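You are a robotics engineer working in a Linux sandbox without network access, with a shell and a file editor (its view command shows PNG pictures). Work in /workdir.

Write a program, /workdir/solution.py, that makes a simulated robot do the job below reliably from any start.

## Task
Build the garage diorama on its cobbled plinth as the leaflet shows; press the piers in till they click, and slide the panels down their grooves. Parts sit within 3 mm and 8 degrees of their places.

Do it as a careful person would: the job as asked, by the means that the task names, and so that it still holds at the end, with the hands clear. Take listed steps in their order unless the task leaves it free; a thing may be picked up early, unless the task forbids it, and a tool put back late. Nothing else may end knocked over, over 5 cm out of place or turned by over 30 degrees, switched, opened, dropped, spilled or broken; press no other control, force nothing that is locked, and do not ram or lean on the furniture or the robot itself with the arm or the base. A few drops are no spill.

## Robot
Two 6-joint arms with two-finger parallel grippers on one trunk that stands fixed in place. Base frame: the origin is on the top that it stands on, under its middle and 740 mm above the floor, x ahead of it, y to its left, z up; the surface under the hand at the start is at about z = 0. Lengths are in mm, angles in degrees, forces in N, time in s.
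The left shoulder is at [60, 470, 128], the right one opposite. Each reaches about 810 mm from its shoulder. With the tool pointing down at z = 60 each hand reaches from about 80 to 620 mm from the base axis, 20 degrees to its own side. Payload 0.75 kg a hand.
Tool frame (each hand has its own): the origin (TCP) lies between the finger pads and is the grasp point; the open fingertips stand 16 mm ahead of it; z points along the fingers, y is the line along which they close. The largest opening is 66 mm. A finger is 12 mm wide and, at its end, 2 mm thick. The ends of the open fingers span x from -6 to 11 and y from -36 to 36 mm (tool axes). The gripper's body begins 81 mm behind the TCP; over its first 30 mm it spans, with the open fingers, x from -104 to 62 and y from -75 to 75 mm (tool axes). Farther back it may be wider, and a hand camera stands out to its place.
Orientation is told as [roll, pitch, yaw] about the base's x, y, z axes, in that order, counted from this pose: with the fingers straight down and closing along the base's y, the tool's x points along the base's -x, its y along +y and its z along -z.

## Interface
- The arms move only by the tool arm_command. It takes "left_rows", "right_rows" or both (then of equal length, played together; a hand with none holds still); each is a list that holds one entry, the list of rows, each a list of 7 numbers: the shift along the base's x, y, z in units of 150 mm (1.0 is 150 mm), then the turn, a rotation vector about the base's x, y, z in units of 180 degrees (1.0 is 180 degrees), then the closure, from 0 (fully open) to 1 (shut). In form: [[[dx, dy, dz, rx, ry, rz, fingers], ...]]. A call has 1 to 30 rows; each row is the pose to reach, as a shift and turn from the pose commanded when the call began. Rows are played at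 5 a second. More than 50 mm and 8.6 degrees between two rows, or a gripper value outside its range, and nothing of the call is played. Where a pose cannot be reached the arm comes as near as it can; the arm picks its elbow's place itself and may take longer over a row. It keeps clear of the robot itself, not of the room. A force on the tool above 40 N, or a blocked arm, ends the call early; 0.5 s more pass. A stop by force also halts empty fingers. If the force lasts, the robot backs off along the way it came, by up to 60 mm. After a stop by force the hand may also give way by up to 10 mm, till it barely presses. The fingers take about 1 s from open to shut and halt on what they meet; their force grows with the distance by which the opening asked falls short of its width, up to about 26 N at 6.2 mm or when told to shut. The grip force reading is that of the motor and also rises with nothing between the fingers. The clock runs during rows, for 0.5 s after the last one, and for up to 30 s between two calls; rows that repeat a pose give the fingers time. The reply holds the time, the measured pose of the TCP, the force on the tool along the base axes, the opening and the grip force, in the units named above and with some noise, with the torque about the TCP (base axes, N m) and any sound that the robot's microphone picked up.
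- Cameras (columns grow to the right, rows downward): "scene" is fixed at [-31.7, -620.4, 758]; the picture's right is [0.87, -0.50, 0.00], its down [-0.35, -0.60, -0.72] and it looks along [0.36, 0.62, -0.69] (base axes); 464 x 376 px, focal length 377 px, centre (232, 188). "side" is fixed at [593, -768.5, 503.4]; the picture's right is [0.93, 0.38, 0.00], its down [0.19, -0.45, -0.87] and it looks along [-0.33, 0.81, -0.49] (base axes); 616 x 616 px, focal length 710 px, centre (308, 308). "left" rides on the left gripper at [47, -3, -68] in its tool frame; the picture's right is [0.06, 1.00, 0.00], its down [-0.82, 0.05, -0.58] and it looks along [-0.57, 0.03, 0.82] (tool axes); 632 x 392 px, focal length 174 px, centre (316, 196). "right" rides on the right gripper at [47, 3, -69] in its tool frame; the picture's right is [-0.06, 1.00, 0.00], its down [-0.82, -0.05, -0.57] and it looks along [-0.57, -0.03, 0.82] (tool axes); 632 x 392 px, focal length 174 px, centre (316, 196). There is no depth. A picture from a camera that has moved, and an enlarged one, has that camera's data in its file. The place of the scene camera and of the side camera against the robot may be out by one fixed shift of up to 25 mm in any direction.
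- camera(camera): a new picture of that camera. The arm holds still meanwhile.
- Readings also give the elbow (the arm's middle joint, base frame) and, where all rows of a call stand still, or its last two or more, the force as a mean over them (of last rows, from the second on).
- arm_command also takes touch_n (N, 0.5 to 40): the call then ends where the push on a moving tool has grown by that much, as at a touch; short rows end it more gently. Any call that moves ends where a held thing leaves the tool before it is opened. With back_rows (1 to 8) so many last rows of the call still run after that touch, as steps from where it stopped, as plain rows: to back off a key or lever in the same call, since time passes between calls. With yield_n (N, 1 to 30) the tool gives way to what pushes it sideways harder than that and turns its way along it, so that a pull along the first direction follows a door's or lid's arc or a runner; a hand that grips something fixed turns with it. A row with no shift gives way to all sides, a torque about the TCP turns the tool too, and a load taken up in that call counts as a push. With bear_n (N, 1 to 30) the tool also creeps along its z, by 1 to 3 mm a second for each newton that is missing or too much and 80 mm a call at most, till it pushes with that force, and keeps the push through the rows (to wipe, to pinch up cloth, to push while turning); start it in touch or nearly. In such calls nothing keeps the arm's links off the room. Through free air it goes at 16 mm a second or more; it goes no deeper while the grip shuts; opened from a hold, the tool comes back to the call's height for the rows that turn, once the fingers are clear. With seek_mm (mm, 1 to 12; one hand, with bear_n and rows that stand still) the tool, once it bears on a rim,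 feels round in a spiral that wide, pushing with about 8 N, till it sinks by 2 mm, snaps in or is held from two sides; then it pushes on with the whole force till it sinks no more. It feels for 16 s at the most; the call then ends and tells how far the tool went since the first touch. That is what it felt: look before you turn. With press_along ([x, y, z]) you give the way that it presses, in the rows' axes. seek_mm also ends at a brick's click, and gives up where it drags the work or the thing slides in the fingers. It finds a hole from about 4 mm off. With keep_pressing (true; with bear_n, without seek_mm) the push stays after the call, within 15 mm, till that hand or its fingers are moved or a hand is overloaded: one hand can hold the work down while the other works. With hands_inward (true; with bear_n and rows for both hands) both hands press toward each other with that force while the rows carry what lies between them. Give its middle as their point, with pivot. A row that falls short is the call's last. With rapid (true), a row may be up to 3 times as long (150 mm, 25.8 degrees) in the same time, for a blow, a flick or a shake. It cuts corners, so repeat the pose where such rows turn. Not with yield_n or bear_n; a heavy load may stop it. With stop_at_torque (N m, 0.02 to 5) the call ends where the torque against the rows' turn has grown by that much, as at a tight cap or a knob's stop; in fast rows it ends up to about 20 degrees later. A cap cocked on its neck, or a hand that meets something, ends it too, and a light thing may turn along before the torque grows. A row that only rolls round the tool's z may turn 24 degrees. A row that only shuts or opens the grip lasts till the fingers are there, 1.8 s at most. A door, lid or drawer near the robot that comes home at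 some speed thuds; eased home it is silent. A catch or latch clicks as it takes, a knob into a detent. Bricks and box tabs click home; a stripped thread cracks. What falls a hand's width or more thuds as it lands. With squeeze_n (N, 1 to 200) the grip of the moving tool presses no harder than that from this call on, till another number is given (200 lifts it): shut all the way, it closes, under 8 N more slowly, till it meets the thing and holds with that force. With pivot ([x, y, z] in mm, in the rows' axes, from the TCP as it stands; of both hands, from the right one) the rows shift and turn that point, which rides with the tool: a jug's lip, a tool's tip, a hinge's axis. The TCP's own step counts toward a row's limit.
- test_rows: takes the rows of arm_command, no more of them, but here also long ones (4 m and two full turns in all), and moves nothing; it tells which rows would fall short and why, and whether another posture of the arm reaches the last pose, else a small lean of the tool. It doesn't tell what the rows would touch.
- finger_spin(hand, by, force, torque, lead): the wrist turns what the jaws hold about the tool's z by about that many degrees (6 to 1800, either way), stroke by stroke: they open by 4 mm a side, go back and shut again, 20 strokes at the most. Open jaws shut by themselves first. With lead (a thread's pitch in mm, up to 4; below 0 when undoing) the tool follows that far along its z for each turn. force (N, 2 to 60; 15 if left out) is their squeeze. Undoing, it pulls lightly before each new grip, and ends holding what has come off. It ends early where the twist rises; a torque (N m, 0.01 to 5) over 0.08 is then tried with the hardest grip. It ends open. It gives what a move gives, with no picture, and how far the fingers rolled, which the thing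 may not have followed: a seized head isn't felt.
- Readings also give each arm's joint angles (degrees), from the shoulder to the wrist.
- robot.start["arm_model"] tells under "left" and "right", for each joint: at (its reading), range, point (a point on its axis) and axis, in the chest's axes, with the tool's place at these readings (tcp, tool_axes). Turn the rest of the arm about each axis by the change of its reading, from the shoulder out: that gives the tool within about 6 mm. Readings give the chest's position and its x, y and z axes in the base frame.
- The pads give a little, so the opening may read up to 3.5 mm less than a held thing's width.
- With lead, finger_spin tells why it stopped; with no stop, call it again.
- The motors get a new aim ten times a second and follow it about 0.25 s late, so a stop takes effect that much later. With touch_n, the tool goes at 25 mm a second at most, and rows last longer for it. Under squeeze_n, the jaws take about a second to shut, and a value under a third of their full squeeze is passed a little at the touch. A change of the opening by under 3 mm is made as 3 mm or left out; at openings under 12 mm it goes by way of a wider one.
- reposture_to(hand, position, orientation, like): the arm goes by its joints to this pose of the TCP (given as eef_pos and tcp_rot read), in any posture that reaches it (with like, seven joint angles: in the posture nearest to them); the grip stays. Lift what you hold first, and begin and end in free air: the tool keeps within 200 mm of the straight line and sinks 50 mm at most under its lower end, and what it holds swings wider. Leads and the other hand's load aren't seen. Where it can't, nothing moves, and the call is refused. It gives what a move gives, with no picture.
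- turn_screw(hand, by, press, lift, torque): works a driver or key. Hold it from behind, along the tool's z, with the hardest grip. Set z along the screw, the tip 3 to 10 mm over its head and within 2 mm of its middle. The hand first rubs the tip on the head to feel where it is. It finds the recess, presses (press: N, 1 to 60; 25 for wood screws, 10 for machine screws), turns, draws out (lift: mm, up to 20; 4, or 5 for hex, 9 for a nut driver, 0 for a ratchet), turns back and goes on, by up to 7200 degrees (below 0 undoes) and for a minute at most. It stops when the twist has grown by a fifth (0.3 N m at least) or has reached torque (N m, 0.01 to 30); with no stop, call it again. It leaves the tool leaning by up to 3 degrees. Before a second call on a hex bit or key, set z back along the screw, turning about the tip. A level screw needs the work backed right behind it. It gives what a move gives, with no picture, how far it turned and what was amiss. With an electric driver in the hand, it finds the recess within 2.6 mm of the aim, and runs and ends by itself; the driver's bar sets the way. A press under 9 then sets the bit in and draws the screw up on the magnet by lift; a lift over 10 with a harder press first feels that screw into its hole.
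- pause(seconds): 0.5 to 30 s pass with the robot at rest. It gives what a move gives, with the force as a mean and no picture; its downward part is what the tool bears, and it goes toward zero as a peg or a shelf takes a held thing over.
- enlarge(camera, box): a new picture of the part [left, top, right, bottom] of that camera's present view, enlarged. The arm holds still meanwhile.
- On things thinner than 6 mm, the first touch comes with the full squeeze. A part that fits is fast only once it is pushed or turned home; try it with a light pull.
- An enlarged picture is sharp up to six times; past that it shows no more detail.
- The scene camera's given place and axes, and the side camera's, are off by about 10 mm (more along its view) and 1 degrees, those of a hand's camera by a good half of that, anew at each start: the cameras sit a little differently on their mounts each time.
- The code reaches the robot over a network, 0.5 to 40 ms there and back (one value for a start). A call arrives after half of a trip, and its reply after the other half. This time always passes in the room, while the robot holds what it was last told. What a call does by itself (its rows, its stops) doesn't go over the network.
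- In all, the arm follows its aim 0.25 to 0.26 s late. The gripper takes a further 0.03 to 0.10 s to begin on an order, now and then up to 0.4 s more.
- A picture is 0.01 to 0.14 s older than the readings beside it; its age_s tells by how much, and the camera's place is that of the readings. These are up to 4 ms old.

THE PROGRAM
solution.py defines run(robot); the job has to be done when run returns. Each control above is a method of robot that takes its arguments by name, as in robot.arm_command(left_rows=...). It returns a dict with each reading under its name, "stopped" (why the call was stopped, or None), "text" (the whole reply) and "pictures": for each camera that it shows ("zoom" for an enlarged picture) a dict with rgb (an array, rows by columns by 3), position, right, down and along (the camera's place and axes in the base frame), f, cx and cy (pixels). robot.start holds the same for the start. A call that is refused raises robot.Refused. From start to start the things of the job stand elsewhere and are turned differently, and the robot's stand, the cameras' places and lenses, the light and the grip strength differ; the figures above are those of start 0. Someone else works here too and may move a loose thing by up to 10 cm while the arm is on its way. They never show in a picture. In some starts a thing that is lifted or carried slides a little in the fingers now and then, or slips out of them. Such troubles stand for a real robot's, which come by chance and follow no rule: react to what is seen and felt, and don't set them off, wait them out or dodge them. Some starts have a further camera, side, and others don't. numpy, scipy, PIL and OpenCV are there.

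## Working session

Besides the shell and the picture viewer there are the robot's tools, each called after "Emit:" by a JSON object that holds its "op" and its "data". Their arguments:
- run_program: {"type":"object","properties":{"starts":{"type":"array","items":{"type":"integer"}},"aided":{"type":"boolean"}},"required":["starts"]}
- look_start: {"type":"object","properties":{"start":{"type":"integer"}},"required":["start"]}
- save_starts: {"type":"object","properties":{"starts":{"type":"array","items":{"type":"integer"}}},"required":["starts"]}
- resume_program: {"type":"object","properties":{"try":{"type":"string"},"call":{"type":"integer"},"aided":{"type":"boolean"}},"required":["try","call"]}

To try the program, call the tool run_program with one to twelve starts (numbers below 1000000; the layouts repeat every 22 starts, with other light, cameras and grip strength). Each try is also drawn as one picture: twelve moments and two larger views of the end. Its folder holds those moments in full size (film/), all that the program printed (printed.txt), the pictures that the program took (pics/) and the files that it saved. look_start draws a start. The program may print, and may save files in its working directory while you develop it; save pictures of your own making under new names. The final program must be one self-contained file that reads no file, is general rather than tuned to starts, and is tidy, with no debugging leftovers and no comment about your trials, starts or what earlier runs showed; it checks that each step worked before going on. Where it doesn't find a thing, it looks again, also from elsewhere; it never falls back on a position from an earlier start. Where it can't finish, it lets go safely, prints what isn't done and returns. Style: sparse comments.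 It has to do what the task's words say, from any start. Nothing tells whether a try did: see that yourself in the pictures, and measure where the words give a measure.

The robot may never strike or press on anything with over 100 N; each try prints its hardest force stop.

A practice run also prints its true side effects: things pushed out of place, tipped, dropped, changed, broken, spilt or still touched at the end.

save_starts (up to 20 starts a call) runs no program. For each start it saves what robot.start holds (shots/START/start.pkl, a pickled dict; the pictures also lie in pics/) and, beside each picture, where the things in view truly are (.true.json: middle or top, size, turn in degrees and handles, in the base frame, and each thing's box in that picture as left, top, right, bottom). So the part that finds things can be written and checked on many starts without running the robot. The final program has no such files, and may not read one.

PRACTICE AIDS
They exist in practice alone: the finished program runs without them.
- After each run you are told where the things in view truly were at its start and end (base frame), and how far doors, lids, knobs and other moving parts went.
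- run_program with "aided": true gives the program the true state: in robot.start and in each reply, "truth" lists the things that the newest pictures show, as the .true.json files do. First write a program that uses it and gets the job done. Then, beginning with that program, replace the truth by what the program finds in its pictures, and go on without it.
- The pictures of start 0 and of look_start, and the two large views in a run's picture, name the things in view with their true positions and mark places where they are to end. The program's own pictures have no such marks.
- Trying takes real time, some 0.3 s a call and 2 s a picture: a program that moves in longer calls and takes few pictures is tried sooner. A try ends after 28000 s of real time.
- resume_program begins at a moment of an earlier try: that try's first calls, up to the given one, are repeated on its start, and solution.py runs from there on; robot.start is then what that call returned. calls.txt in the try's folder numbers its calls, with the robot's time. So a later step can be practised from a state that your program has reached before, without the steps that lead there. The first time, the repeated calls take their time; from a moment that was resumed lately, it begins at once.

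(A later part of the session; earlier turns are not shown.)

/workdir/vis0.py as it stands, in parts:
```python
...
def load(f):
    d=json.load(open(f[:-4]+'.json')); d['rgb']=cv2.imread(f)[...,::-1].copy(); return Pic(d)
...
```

```bash
cd /workdir
mkdir -p src dev; cat > src/m0_base.py <<'E'
"""Builds the garage diorama with two arms. Lengths are in mm, angles in radians.

All places are measured in the frame of the cutting mat: the origin lies on the table under
its middle and x runs along its short side, away from the robot.
"""
import itertools
import math

import cv2
import numpy as np
from scipy import ndimage
from scipy.optimize import least_squares
from scipy.spatial import ConvexHull
from scipy.spatial.transform import Rotation

DEG = math.pi / 180
X, Y, Z = np.eye(3)


class Trouble(Exception):
    """A step did not work."""


def norm(v):
    return np.linalg.norm(v, axis=-1)


def unit(v):
    v = np.asarray(v, float)
    return v / np.maximum(norm(v), 1e-12)[..., None]


def rot(vector):
    return cv2.Rodrigues(np.asarray(vector, float))[0]


def rotvec(R):
    return Rotation.from_matrix(R).as_rotvec()


def rot_y(a):
    c, s = math.cos(a), math.sin(a)
    return np.array([[c, 0, s], [0, 1, 0], [-s, 0, c]])


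def rot_z(a):
    c, s = math.cos(a), math.sin(a)
    return np.array([[c, -s, 0], [s, c, 0], [0, 0, 1]])


def pose(t=(0, 0, 0), R=None):
    T = np.eye(4)
    T[:3, 3] = t
    if R is not None:
        T[:3, :3] = R
    return T


def inv(T):
    return pose(-T[:3, 3] @ T[:3, :3], T[:3, :3].T)


def apply(T, points):
    return np.asarray(points, float) @ T[:3, :3].T + T[:3, 3]


def shifted(T, by):
    return pose(T[:3, 3] + by, T[:3, :3])


def nudged(T, twist, about=None):
    """T shifted by twist[:3] and turned by twist[3:] about a point (its origin if left out)."""
    about = T[:3, 3] if about is None else about
    R = rot(twist[3:])
    return pose(about + R @ (T[:3, 3] - about) + twist[:3], R @ T[:3, :3])


def gap(A, B):
    """The twist that takes B to A."""
    return np.r_[A[:3, 3] - B[:3, 3], rotvec(A[:3, :3] @ B[:3, :3].T)]


def squared_up(M):
    u, _, vt = np.linalg.svd(np.asarray(M, float))
    return u @ vt


def heading(T):
    return math.atan2(T[1, 0], T[0, 0])


def pointing(yaw, tilt=0.0, roll=0.0):
    """Tool axes: down, camera behind the fingers as seen along yaw, wrist leant back by tilt."""
    return rot_z(yaw) @ rot(X * roll) @ rot_y(math.pi - tilt)
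E
cat > src/m2_view.py <<'E'


MAT_HALF = np.array([165.0, 430.0])
MAT_TOP = 5.0
GRID = 20.0
GRID_HALF = np.array([150.0, 400.0])


class View:
    """A picture with its camera's place T (camera to mat frame)."""

    def __init__(self, picture, camera):
        self.camera = camera
        self.rgb = np.ascontiguousarray(picture["rgb"])
        self.f = float(picture["f"])
        self.c = np.array([picture["cx"], picture["cy"]], float) - 0.5
        axes = np.array([picture["right"], picture["down"], picture["along"]], float).T
        self.told = pose(picture["position"], squared_up(axes))
        self.T = self.told.copy()
        self.size = np.array(self.rgb.shape[1::-1])
        self.grey = np.zeros(2)
        self.q = None
        self.opening = None

    def rays(self, uv):
        return np.c_[(np.asarray(uv, float) - self.c) / self.f, np.ones(len(uv))]

    def project(self, points):
        p = (np.asarray(points, float) - self.T[:3, 3]) @ self.T[:3, :3]
        return p[..., :2] / np.maximum(p[..., 2:], 1e-3) * self.f + self.c

    def inside(self, uv, margin=0):
        return ((uv >= margin) & (uv <= self.size - 1 - margin)).all(-1)

    def on_plane(self, uv, z):
        """Where pixels meet the level z, and the sine of the rays' dip."""
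        d = unit(self.rays(uv) @ self.T[:3, :3].T)
        dip = np.maximum(-d[:, 2], 1e-3)
        return self.T[:3, 3] + d * ((self.T[2, 3] - z) / dip)[:, None], dip

    def lattice(self, step):
        u, v = np.meshgrid(*(np.arange(step // 2, n, step) for n in self.size))
        return np.c_[u.ravel(), v.ravel()]

    def tones(self, rgb):
        """Redness and blueness against the mat's colour, and brightness; all logarithmic."""
        log = np.log(np.asarray(rgb, np.float32) + 6)
        return (log[..., 0] - log[..., 1] - self.grey[0], log[..., 2] - log[..., 1] - self.grey[1],
                log.mean(-1))


def mat_colour(view):
    """The commonest bluish grey of a view, which is the mat's."""
    red, blue, light = view.tones(cv2.blur(view.rgb, (5, 5))[::3, ::3].reshape(-1, 3))
    tone = np.c_[red, blue] + view.grey
    cool = tone[:, 1] - tone[:, 0]
    likely = (light > 4.15) & (light < 5.25) & (cool > -0.12) & (cool < 0.55)
    if likely.sum() < 200:
        return None
    tone = tone[likely]
    found = np.array([np.percentile(tone[:, 0], 35), np.percentile(tone[:, 1], 65)])
    for _ in range(8):
        near = norm(tone - found) < 0.06
        if near.any():
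            found = tone[near].mean(0)
    return found


def mat_and_wood(view):
    red, blue, light = view.tones(cv2.blur(view.rgb, (5, 5)))
    mat = (np.hypot(red, blue) < 0.085) & (light > 4.1)
    level = np.median(light[mat]) if mat.any() else 4.7
    mat &= (light > level - 0.55) & (light < level + 0.45)
    wood = (red > 0.17) & (red < 0.45) & (blue < -0.3) & (light > level - 0.1)
    return mat, wood


def grid_points(view, mask):
    """Middles of thin bright lines within the mask, and their normals."""
    image = np.log(view.rgb.astype(np.float32).mean(2) + 8)
    sigma = 1.1
    x = np.arange(-4, 5.0)
    k0 = np.exp(-x * x / 2 / sigma ** 2)
    k0 /= k0.sum()
    k1 = x * k0 / sigma ** 2
    k2 = (x * x / sigma ** 2 - 1) * k0 / sigma ** 2
    k2 -= k2.sum() * k0
    gx, gy, xx, yy, xy = (cv2.sepFilter2D(image, -1, a, b)
                          for a, b in ((k1, k0), (k0, k1), (k2, k0), (k0, k2), (k1, k1)))
    spread = np.hypot((xx - yy) / 2, xy)
    ridge = np.maximum(spread - (xx + yy) / 2, 1e-6)
    valley = cv2.dilate(spread + (xx + yy) / 2, np.ones((7, 7)))
    a, b, total = (cv2.GaussianBlur(ridge * m, (0, 0), 2.5) for m in (yy - xx, -2 * xy, 2 * spread))
    angle = 0.5 * np.arctan2(b, a)
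    nx, ny = np.cos(angle), np.sin(angle)
    offset = (gx * nx + gy * ny) / ridge
    good = ((ridge > 0.007) & (np.abs(offset) < 0.55) & (np.hypot(a, b) > 0.75 * total)
            & (valley < ridge + 0.003) & (cv2.erode(mask.astype(np.uint8), np.ones((5, 5))) > 0))
    good[:4] = good[-4:] = good[:, :4] = good[:, -4:] = False
    v, u = np.nonzero(good)
    normal = np.c_[nx[good], ny[good]]
    return np.c_[u, v] + normal * offset[good][:, None], normal


def snap_to_grid(T, rays, axis, f, scales):
    """Refines a camera's place so that rays meet the nearest grid lines across their axis."""
    index = np.arange(len(rays))
    for scale in scales:
        R, t = T[:3, :3], T[:3, 3]
        d = rays @ R.T
        line = t + d * ((MAT_TOP - t[2]) / d[:, 2:])
        line[index, axis] = np.round((line[index, axis] - GRID_HALF[axis]) / GRID) * GRID + GRID_HALF[axis]
        p = (line - t) @ R
        flat = p[:, :2] / p[:, 2:]
        along = np.eye(3)[1 - axis] @ R
        normal = unit((along[:, :2] - flat * along[:, 2:])[:, ::-1] * [-1, 1])
        miss = f * ((flat - rays[:, :2]) * normal).sum(1)
        g = np.c_[normal, -(normal * flat).sum(1)] * (f / p[:, 2:]) @ R.T
        J = np.c_[-g, np.cross(g, line - t)]
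        weight = 1 / (1 + (miss / scale) ** 2) ** 2
        H = (J.T * weight) @ J + np.diag([0.01] * 3 + [10] * 3)
        T = nudged(T, -np.linalg.solve(H, (J.T * weight) @ miss))
    return T, miss, H


def place_by_grid(view, reach=0.12):
    """The camera's place as the mat's grid gives it, up to whole squares, and its covariance."""
    uv, normal = grid_points(view, mat_and_wood(view)[0])
    spot, dip = view.on_plane(uv, MAT_TOP)
    use = np.flatnonzero((dip > 0.45) & (np.abs(spot[:, :2]) < MAT_HALF + 30).all(1))
    if len(use) < 150:
        return None
    use = use[::len(use) // 2500 + 1]
    rays = view.rays(uv[use])
    planes = unit(np.cross(rays, np.c_[-normal[use, 1], normal[use, 0], np.zeros(len(use))]))
    R = view.T[:3, :3]
    for scale in (reach, 0.7 * reach, 0.05, 0.04, 0.03, 0.03, 0.03):
        world = planes @ R.T
        along = (np.abs(world[:, 1]) < np.abs(world[:, 0])).astype(int)
        miss = world[np.arange(len(world)), along]
        J = np.cross(world, np.eye(3)[along])
        weighted = J.T / (1 + (miss / scale) ** 2) ** 2
        pull = weighted @ miss + 0.5 * rotvec(R @ view.T[:3, :3].T)
        R = rot(-np.linalg.solve(weighted @ J + 0.5 * np.eye(3), pull)) @ R
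    keep = np.abs(miss) < 0.06
    rays, axis = rays[keep], 1 - along[keep]
    if min((axis == 0).sum(), (axis == 1).sum()) < 40:
        return None
    heights = (view.T[2, 3] - MAT_TOP) * np.exp(np.linspace(-reach, reach, 49))
    zoom = view.f / 174
    for lean in ((0, 0, 0), (1, 0, 0), (-1, 0, 0), (0, 1, 0), (0, -1, 0)):
        turned = rot(1.2 * DEG * np.array(lean)) @ R
        d, k = unit(rays[::3] @ turned.T), axis[::3]
        slope = -d[np.arange(len(d)), k] / d[:, 2]
        waves = np.exp(2j * np.pi * heights[:, None] * slope / GRID) * d[:, 2] ** 2
        sums = np.c_[waves[:, k == 0].sum(1), waves[:, k == 1].sum(1)]
        best = np.abs(sums).sum(1).argmax()
        phase = GRID_HALF - np.angle(sums[best]) / (2 * np.pi) * GRID
        xy = phase + np.round((view.T[:2, 3] - phase) / GRID) * GRID
        T, miss, H = snap_to_grid(pose([*xy, MAT_TOP + heights[best]], turned), rays, axis, view.f,
                                  (3 * zoom, 2 * zoom, 1.5 * zoom, zoom, 0.7 * zoom, 0.5, 0.4, 0.4))
        if min((np.abs(miss[axis == k]) < 0.7).mean() for k in (0, 1)) > 0.75:
            return T, np.linalg.inv(H) * 0.6
    return None


def surface_samples(view, step):
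    """Table points that look like mat (+1) or like bare wood (-1)."""
    mat, wood = mat_and_wood(view)
    uv = view.lattice(step)
    spot, dip = view.on_plane(uv, MAT_TOP)
    sign = mat[uv[:, 1], uv[:, 0]].astype(int) - wood[uv[:, 1], uv[:, 0]]
    use = (sign != 0) & (dip > 0.35)
    return spot[use, :2], sign[use]


def find_mat(views):
    """The mat's rough place in the frame that the views are given in."""
    cell, span = 5.0, 1000.0
    n = int(2 * span / cell)
    spots, signs = (np.concatenate(a) for a in zip(*(surface_samples(v, 2) for v in views)))
    best = (-np.inf, None)
    for yaw in np.arange(-40, 41, 2) * DEG:
        index = np.floor((spots @ rot_z(yaw)[:2, :2] + span) / cell).astype(int)
        use = ((index >= 0) & (index < n)).all(1)
        votes = np.zeros((n, n), np.float32)
        np.add.at(votes, tuple(index[use].T), signs[use])
        votes = np.sign(votes)
        window = (2 * MAT_HALF / cell).astype(int)
        score = ndimage.uniform_filter(votes, window, mode="constant")
        ring = ndimage.uniform_filter(votes, window + 16, mode="constant") * np.prod((window + 16) / window)
        score = 2 * score - ring
        i = np.unravel_index(score.argmax(), score.shape)
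        if score[i] > best[0]:
            best = (score[i], pose(rot_z(yaw) @ [*(np.array(i) * cell - span), 0], rot_z(yaw)))
    return best[1]


def whole_squares(views):
    """The shift by whole grid squares that best puts the mat's border where the views show it."""
    spots, signs = (np.concatenate(a) for a in zip(*(surface_samples(v, 3) for v in views)))

    def misfit(shift):
        out = (np.abs(spots + shift) - MAT_HALF).max(1)
        return ((out > 2) & (out < 45) & (signs > 0)).sum() + ((out < -2) & (signs < 0)).sum()

    shifts = [GRID * np.array(s) for s in itertools.product(range(-3, 4), repeat=2)]
    return min(shifts, key=lambda s: misfit(s) + 0.01 * s @ s)
E
cat > dev/t_mat.py <<'E'
exec(open('src/m0_base.py').read()+open('src/m2_view.py').read())
import pickle,time
for s in range(40):
    st=pickle.load(open(f'shots/{s}/start.pkl','rb')); vs=[]
    for k,p in st['pictures'].items():
        v=View(p,k); g=mat_colour(v); v.grey=g if g is not None else v.grey; vs.append(v)
    t=time.time(); T=find_mat(vs[:3]); T2=find_mat(vs[1:3])
    print(s,[tuple(v.grey.round(2).tolist()) for v in vs],T[:2,3].round(),round(heading(T)/DEG),T2[:2,3].round(),round(heading(T2)/DEG))
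E
python3 dev/t_mat.py
```

```text
0 [(0.02, -0.04), (0.01, -0.02), (0.03, -0.03), (0.12, 0.01)] [349.  24.] 4 [351.   7.] 6
1 [(0.01, -0.04), (-0.02, -0.01), (-0.03, -0.01), (0.0, -0.05)] [345.   0.] 0 [345.   0.] 0
2 [(0.02, -0.05), (-0.04, 0.02), (-0.06, 0.04), (0.01, -0.04)] [370.  20.] 0 [375.  20.] 0
3 [(0.0, -0.05), (-0.04, 0.01), (-0.02, -0.02), (0.03, -0.03)] [345.   0.] 0 [355.  -3.] 2
4 [(0.02, -0.05), (-0.03, -0.0), (-0.02, 0.01), (0.02, -0.05)] [355.  -8.] 2 [355.  -8.] 2
5 [(-0.06, -0.03), (0.01, -0.03), (0.0, -0.01), (0.01, -0.03)] [355.   0.] 0 [355.   0.] 0
6 [(0.02, -0.03), (-0.03, -0.03), (-0.02, -0.01), (0.01, -0.04)] [341.  23.] -2 [360.  25.] 0
7 [(0.02, -0.04), (-0.01, -0.02), (-0.0, -0.01), (0.02, -0.03)] [343.  52.] 2 [344.  47.] 2
8 [(0.01, -0.04), (-0.0, -0.01), (-0.07, 0.03), (0.02, -0.03)] [350.  -5.] 0 [360.  -5.] 0
9 [(-0.01, -0.02), (0.01, -0.03), (-0.0, -0.03), (0.03, -0.05)] [390.   1.] -2 [390.   6.] -2
10 [(0.03, -0.04), (-0.01, 0.03), (-0.02, -0.01), (-0.0, -0.02)] [350.   5.] 0 [345.   5.] 0
11 [(0.01, -0.05), (-0.03, -0.0), (-0.01, -0.01), (0.03, -0.07)] [378.   3.] 8 [378.   3.] 8
12 [(0.04, -0.04), (-0.04, 0.03), (-0.04, 0.02), (0.02, -0.03)] [360. -55.] 0 [360. -55.] 0
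13 [(0.02, -0.05), (-0.03, -0.01), (0.01, -0.02), (0.02, -0.03)] [345.  55.] 0 [345.  55.] 0
14 [(0.02, -0.04), (-0.03, 0.03), (-0.01, -0.0), (0.01, -0.03)] [365.  -2.] 2 [360.  -2.] 2
15 [(0.01, -0.05), (-0.02, -0.02), (-0.03, -0.01), (0.02, -0.05)] [360.   7.] -2 [362.  10.] -4
16 [(0.02, -0.03), (-0.03, 0.01), (-0.03, 0.01), (-0.0, -0.01)] [355.  20.] 0 [350.  20.] 0
17 [(0.01, -0.04), (0.01, -0.03), (0.01, -0.04), (0.03, -0.06)] [355.  -5.] 0 [355.  -5.] 0
18 [(0.02, -0.03), (-0.02, 0.0), (-0.04, 0.03), (-0.0, -0.0)] [355.  15.] 0 [355.  15.] 0
19 [(0.02, -0.02), (-0.03, 0.01), (0.01, -0.01), (0.03, -0.02)] [368.  34.] -4 [368.  34.] -4
20 [(0.01, -0.04), (-0.01, -0.01), (0.01, -0.01), (0.03, -0.05)] [360.  15.] 0 [360.  15.] 0
21 [(0.02, -0.04), (0.03, -0.03), (-0.01, -0.0), (-0.02, -0.04)] [355.  20.] 0 [350.  15.] 0
22 [(0.01, -0.02), (0.05, -0.04), (-0.01, 0.01), (0.02, -0.04)] [346.  11.] 6 [346.  11.] 6
23 [(0.01, -0.07), (-0.05, 0.02), (0.01, -0.01), (0.02, -0.03)] [350.   0.] 0 [350.   0.] 0
24 [(0.03, -0.04), (-0.02, 0.01), (-0.01, -0.01), (0.04, -0.04)] [370.  20.] 0 [375.  20.] 0
25 [(0.02, -0.06), (-0.04, 0.01), (-0.01, -0.02), (-0.0, -0.05)] [361.  -5.] 4 [365.  -2.] 2
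26 [(0.0, -0.07), (0.04, -0.04), (-0.03, -0.03), (0.02, -0.05)] [335.  -3.] 2 [355.  -8.] 2
27 [(0.03, -0.06), (-0.07, -0.02), (-0.03, -0.0), (0.01, -0.05)] [355.   0.] 0 [355.   0.] 0
28 [(0.03, -0.04), (-0.05, 0.01), (-0.02, -0.02), (0.03, -0.03)] [347.  16.] -4 [347.  21.] -4
29 [(0.03, -0.06), (-0.02, 0.0), (-0.0, -0.01), (0.01, -0.05)] [369.  33.] 2 [369.  33.] 2
30 [(0.01, -0.03), (-0.02, -0.02), (0.0, -0.02), (0.02, -0.05)] [355. -10.] 0 [355. -10.] 0
31 [(0.03, -0.04), (0.02, -0.01), (-0.03, 0.03), (0.01, -0.04)] [384. -28.] -2 [384. -28.] -2
32 [(0.01, -0.03), (-0.03, 0.02), (-0.03, -0.01), (-0.01, -0.04)] [350.  10.] 0 [355.  12.] 2
33 [(-0.02, -0.01), (-0.04, 0.02), (-0.03, 0.01), (0.02, -0.07)] [345.  10.] 0 [370.  11.] 4
34 [(0.02, -0.04), (-0.01, -0.0), (-0.02, -0.0), (0.04, -0.02)] [354. -37.] -2 [354. -37.] -2
35 [(0.03, -0.06), (-0.04, 0.01), (-0.05, 0.01), (0.03, -0.06)] [345.  25.] 0 [345.  40.] 0
36 [(0.03, -0.05), (-0.03, -0.01), (-0.02, -0.04), (0.03, -0.05)] [335.   5.] 0 [360.   3.] 2
37 [(-0.0, -0.01), (0.02, -0.03), (-0.01, -0.02), (0.02, -0.05)] [356.  13.] -2 [361.  12.] -2
38 [(0.0, -0.01), (-0.0, -0.01), (0.01, -0.01), (-0.01, -0.01)] [370.  25.] 0 [340.  25.] 0
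39 [(0.03, -0.06), (-0.06, 0.04), (-0.05, -0.01), (0.01, -0.05)] [351.  18.] -2 [351.  23.] -2
```

```bash
cd /workdir && ls && ls src dev runs && wc -l src/* dev/* *.py
```

```text
dev
e1.py
e2.py
e3.py
e4.py
e5.py
kin0.py
kinl.py
lib0.py
mont.py
pics
poses6.pkl
runs
shots
solution.py
src
start0
t1.py
t2.py
t3.py
t4.py
t5.py
t6.py
t7.py
t8.py
t9.py
tab.py
v
vis0.py
vis1.py
dev:
t_mat.py

runs:
002_start1
004_start2
005_start2
006_start2
007_start2
007_start9
008_start9
009_start9

src:
m0_base.py
m2_view.py
   94 src/m0_base.py
  208 src/m2_view.py
    8 dev/t_mat.py
   22 e1.py
   23 e2.py
   27 e3.py
   36 e4.py
   21 e5.py
   14 kin0.py
   13 kinl.py
   54 lib0.py
   14 mont.py
   88 solution.py
    9 t1.py
   12 t2.py
   19 t3.py
   18 t4.py
   15 t5.py
   40 t6.py
   22 t7.py
   37 t8.py
   17 t9.py
   18 tab.py
   77 vis0.py
   91 vis1.py
  997 total
```

```bash
cd /workdir && cat src/m0_base.py src/m2_view.py
```

```text
"""Builds the garage diorama with two arms. Lengths are in mm, angles in radians.

All places are measured in the frame of the cutting mat: the origin lies on the table under
its middle and x runs along its short side, away from the robot.
"""
import itertools
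import math

import cv2
import numpy as np
from scipy import ndimage
from scipy.optimize import least_squares
from scipy.spatial import ConvexHull
from scipy.spatial.transform import Rotation

DEG = math.pi / 180
X, Y, Z = np.eye(3)


class Trouble(Exception):
    """A step did not work."""


def norm(v):
    return np.linalg.norm(v, axis=-1)


def unit(v):
    v = np.asarray(v, float)
    return v / np.maximum(norm(v), 1e-12)[..., None]


def rot(vector):
    return cv2.Rodrigues(np.asarray(vector, float))[0]


def rotvec(R):
    return Rotation.from_matrix(R).as_rotvec()


def rot_y(a):
    c, s = math.cos(a), math.sin(a)
    return np.array([[c, 0, s], [0, 1, 0], [-s, 0, c]])


def rot_z(a):
    c, s = math.cos(a), math.sin(a)
    return np.array([[c, -s, 0], [s, c, 0], [0, 0, 1]])


def pose(t=(0, 0, 0), R=None):
    T = np.eye(4)
    T[:3, 3] = t
    if R is not None:
        T[:3, :3] = R
    return T


def inv(T):
    return pose(-T[:3, 3] @ T[:3, :3], T[:3, :3].T)


def apply(T, points):
    return np.asarray(points, float) @ T[:3, :3].T + T[:3, 3]


def shifted(T, by):
    return pose(T[:3, 3] + by, T[:3, :3])


def nudged(T, twist, about=None):
    """T shifted by twist[:3] and turned by twist[3:] about a point (its origin if left out)."""
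    about = T[:3, 3] if about is None else about
    R = rot(twist[3:])
    return pose(about + R @ (T[:3, 3] - about) + twist[:3], R @ T[:3, :3])


def gap(A, B):
    """The twist that takes B to A."""
    return np.r_[A[:3, 3] - B[:3, 3], rotvec(A[:3, :3] @ B[:3, :3].T)]


def squared_up(M):
    u, _, vt = np.linalg.svd(np.asarray(M, float))
    return u @ vt


def heading(T):
    return math.atan2(T[1, 0], T[0, 0])


def pointing(yaw, tilt=0.0, roll=0.0):
    """Tool axes: down, camera behind the fingers as seen along yaw, wrist leant back by tilt."""
    return rot_z(yaw) @ rot(X * roll) @ rot_y(math.pi - tilt)


MAT_HALF = np.array([165.0, 430.0])
MAT_TOP = 5.0
GRID = 20.0
GRID_HALF = np.array([150.0, 400.0])


class View:
    """A picture with its camera's place T (camera to mat frame)."""

    def __init__(self, picture, camera):
        self.camera = camera
        self.rgb = np.ascontiguousarray(picture["rgb"])
        self.f = float(picture["f"])
        self.c = np.array([picture["cx"], picture["cy"]], float) - 0.5
        axes = np.array([picture["right"], picture["down"], picture["along"]], float).T
        self.told = pose(picture["position"], squared_up(axes))
        self.T = self.told.copy()
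        self.size = np.array(self.rgb.shape[1::-1])
        self.grey = np.zeros(2)
        self.q = None
        self.opening = None

    def rays(self, uv):
        return np.c_[(np.asarray(uv, float) - self.c) / self.f, np.ones(len(uv))]

    def project(self, points):
        p = (np.asarray(points, float) - self.T[:3, 3]) @ self.T[:3, :3]
        return p[..., :2] / np.maximum(p[..., 2:], 1e-3) * self.f + self.c

    def inside(self, uv, margin=0):
        return ((uv >= margin) & (uv <= self.size - 1 - margin)).all(-1)

    def on_plane(self, uv, z):
        """Where pixels meet the level z, and the sine of the rays' dip."""
        d = unit(self.rays(uv) @ self.T[:3, :3].T)
        dip = np.maximum(-d[:, 2], 1e-3)
        return self.T[:3, 3] + d * ((self.T[2, 3] - z) / dip)[:, None], dip

    def lattice(self, step):
        u, v = np.meshgrid(*(np.arange(step // 2, n, step) for n in self.size))
        return np.c_[u.ravel(), v.ravel()]

    def tones(self, rgb):
        """Redness and blueness against the mat's colour, and brightness; all logarithmic."""
        log = np.log(np.asarray(rgb, np.float32) + 6)
        return (log[..., 0] - log[..., 1] - self.grey[0], log[..., 2] - log[..., 1] - self.grey[1],
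                log.mean(-1))


def mat_colour(view):
    """The commonest bluish grey of a view, which is the mat's."""
    red, blue, light = view.tones(cv2.blur(view.rgb, (5, 5))[::3, ::3].reshape(-1, 3))
    tone = np.c_[red, blue] + view.grey
    cool = tone[:, 1] - tone[:, 0]
    likely = (light > 4.15) & (light < 5.25) & (cool > -0.12) & (cool < 0.55)
    if likely.sum() < 200:
        return None
    tone = tone[likely]
    found = np.array([np.percentile(tone[:, 0], 35), np.percentile(tone[:, 1], 65)])
    for _ in range(8):
        near = norm(tone - found) < 0.06
        if near.any():
            found = tone[near].mean(0)
    return found


def mat_and_wood(view):
    red, blue, light = view.tones(cv2.blur(view.rgb, (5, 5)))
    mat = (np.hypot(red, blue) < 0.085) & (light > 4.1)
    level = np.median(light[mat]) if mat.any() else 4.7
    mat &= (light > level - 0.55) & (light < level + 0.45)
    wood = (red > 0.17) & (red < 0.45) & (blue < -0.3) & (light > level - 0.1)
    return mat, wood


def grid_points(view, mask):
    """Middles of thin bright lines within the mask, and their normals."""
    image = np.log(view.rgb.astype(np.float32).mean(2) + 8)
    sigma = 1.1
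    x = np.arange(-4, 5.0)
    k0 = np.exp(-x * x / 2 / sigma ** 2)
    k0 /= k0.sum()
    k1 = x * k0 / sigma ** 2
    k2 = (x * x / sigma ** 2 - 1) * k0 / sigma ** 2
    k2 -= k2.sum() * k0
    gx, gy, xx, yy, xy = (cv2.sepFilter2D(image, -1, a, b)
                          for a, b in ((k1, k0), (k0, k1), (k2, k0), (k0, k2), (k1, k1)))
    spread = np.hypot((xx - yy) / 2, xy)
    ridge = np.maximum(spread - (xx + yy) / 2, 1e-6)
    valley = cv2.dilate(spread + (xx + yy) / 2, np.ones((7, 7)))
    a, b, total = (cv2.GaussianBlur(ridge * m, (0, 0), 2.5) for m in (yy - xx, -2 * xy, 2 * spread))
    angle = 0.5 * np.arctan2(b, a)
    nx, ny = np.cos(angle), np.sin(angle)
    offset = (gx * nx + gy * ny) / ridge
    good = ((ridge > 0.007) & (np.abs(offset) < 0.55) & (np.hypot(a, b) > 0.75 * total)
            & (valley < ridge + 0.003) & (cv2.erode(mask.astype(np.uint8), np.ones((5, 5))) > 0))
    good[:4] = good[-4:] = good[:, :4] = good[:, -4:] = False
    v, u = np.nonzero(good)
    normal = np.c_[nx[good], ny[good]]
    return np.c_[u, v] + normal * offset[good][:, None], normal


def snap_to_grid(T, rays, axis, f, scales):
    """Refines a camera's place so that rays meet the nearest grid lines across their axis."""
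    index = np.arange(len(rays))
    for scale in scales:
        R, t = T[:3, :3], T[:3, 3]
        d = rays @ R.T
        line = t + d * ((MAT_TOP - t[2]) / d[:, 2:])
        line[index, axis] = np.round((line[index, axis] - GRID_HALF[axis]) / GRID) * GRID + GRID_HALF[axis]
        p = (line - t) @ R
        flat = p[:, :2] / p[:, 2:]
        along = np.eye(3)[1 - axis] @ R
        normal = unit((along[:, :2] - flat * along[:, 2:])[:, ::-1] * [-1, 1])
        miss = f * ((flat - rays[:, :2]) * normal).sum(1)
        g = np.c_[normal, -(normal * flat).sum(1)] * (f / p[:, 2:]) @ R.T
        J = np.c_[-g, np.cross(g, line - t)]
        weight = 1 / (1 + (miss / scale) ** 2) ** 2
        H = (J.T * weight) @ J + np.diag([0.01] * 3 + [10] * 3)
        T = nudged(T, -np.linalg.solve(H, (J.T * weight) @ miss))
    return T, miss, H


def place_by_grid(view, reach=0.12):
    """The camera's place as the mat's grid gives it, up to whole squares, and its covariance."""
    uv, normal = grid_points(view, mat_and_wood(view)[0])
    spot, dip = view.on_plane(uv, MAT_TOP)
    use = np.flatnonzero((dip > 0.45) & (np.abs(spot[:, :2]) < MAT_HALF + 30).all(1))
    if len(use) < 150:
        return None
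    use = use[::len(use) // 2500 + 1]
    rays = view.rays(uv[use])
    planes = unit(np.cross(rays, np.c_[-normal[use, 1], normal[use, 0], np.zeros(len(use))]))
    R = view.T[:3, :3]
    for scale in (reach, 0.7 * reach, 0.05, 0.04, 0.03, 0.03, 0.03):
        world = planes @ R.T
        along = (np.abs(world[:, 1]) < np.abs(world[:, 0])).astype(int)
        miss = world[np.arange(len(world)), along]
        J = np.cross(world, np.eye(3)[along])
        weighted = J.T / (1 + (miss / scale) ** 2) ** 2
        pull = weighted @ miss + 0.5 * rotvec(R @ view.T[:3, :3].T)
        R = rot(-np.linalg.solve(weighted @ J + 0.5 * np.eye(3), pull)) @ R
    keep = np.abs(miss) < 0.06
    rays, axis = rays[keep], 1 - along[keep]
    if min((axis == 0).sum(), (axis == 1).sum()) < 40:
        return None
    heights = (view.T[2, 3] - MAT_TOP) * np.exp(np.linspace(-reach, reach, 49))
    zoom = view.f / 174
    for lean in ((0, 0, 0), (1, 0, 0), (-1, 0, 0), (0, 1, 0), (0, -1, 0)):
        turned = rot(1.2 * DEG * np.array(lean)) @ R
        d, k = unit(rays[::3] @ turned.T), axis[::3]
        slope = -d[np.arange(len(d)), k] / d[:, 2]
        waves = np.exp(2j * np.pi * heights[:, None] * slope / GRID) * d[:, 2] ** 2
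        sums = np.c_[waves[:, k == 0].sum(1), waves[:, k == 1].sum(1)]
        best = np.abs(sums).sum(1).argmax()
        phase = GRID_HALF - np.angle(sums[best]) / (2 * np.pi) * GRID
        xy = phase + np.round((view.T[:2, 3] - phase) / GRID) * GRID
        T, miss, H = snap_to_grid(pose([*xy, MAT_TOP + heights[best]], turned), rays, axis, view.f,
                                  (3 * zoom, 2 * zoom, 1.5 * zoom, zoom, 0.7 * zoom, 0.5, 0.4, 0.4))
        if min((np.abs(miss[axis == k]) < 0.7).mean() for k in (0, 1)) > 0.75:
            return T, np.linalg.inv(H) * 0.6
    return None


def surface_samples(view, step):
    """Table points that look like mat (+1) or like bare wood (-1)."""
    mat, wood = mat_and_wood(view)
    uv = view.lattice(step)
    spot, dip = view.on_plane(uv, MAT_TOP)
    sign = mat[uv[:, 1], uv[:, 0]].astype(int) - wood[uv[:, 1], uv[:, 0]]
    use = (sign != 0) & (dip > 0.35)
    return spot[use, :2], sign[use]


def find_mat(views):
    """The mat's rough place in the frame that the views are given in."""
    cell, span = 5.0, 1000.0
    n = int(2 * span / cell)
    spots, signs = (np.concatenate(a) for a in zip(*(surface_samples(v, 2) for v in views)))
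    best = (-np.inf, None)
    for yaw in np.arange(-40, 41, 2) * DEG:
        index = np.floor((spots @ rot_z(yaw)[:2, :2] + span) / cell).astype(int)
        use = ((index >= 0) & (index < n)).all(1)
        votes = np.zeros((n, n), np.float32)
        np.add.at(votes, tuple(index[use].T), signs[use])
        votes = np.sign(votes)
        window = (2 * MAT_HALF / cell).astype(int)
        score = ndimage.uniform_filter(votes, window, mode="constant")
        ring = ndimage.uniform_filter(votes, window + 16, mode="constant") * np.prod((window + 16) / window)
        score = 2 * score - ring
        i = np.unravel_index(score.argmax(), score.shape)
        if score[i] > best[0]:
            best = (score[i], pose(rot_z(yaw) @ [*(np.array(i) * cell - span), 0], rot_z(yaw)))
    return best[1]


def whole_squares(views):
    """The shift by whole grid squares that best puts the mat's border where the views show it."""
    spots, signs = (np.concatenate(a) for a in zip(*(surface_samples(v, 3) for v in views)))

    def misfit(shift):
        out = (np.abs(spots + shift) - MAT_HALF).max(1)
        return ((out > 2) & (out < 45) & (signs > 0)).sum() + ((out < -2) & (signs < 0)).sum()

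    shifts = [GRID * np.array(s) for s in itertools.product(range(-3, 4), repeat=2)]
    return min(shifts, key=lambda s: misfit(s) + 0.01 * s @ s)
```

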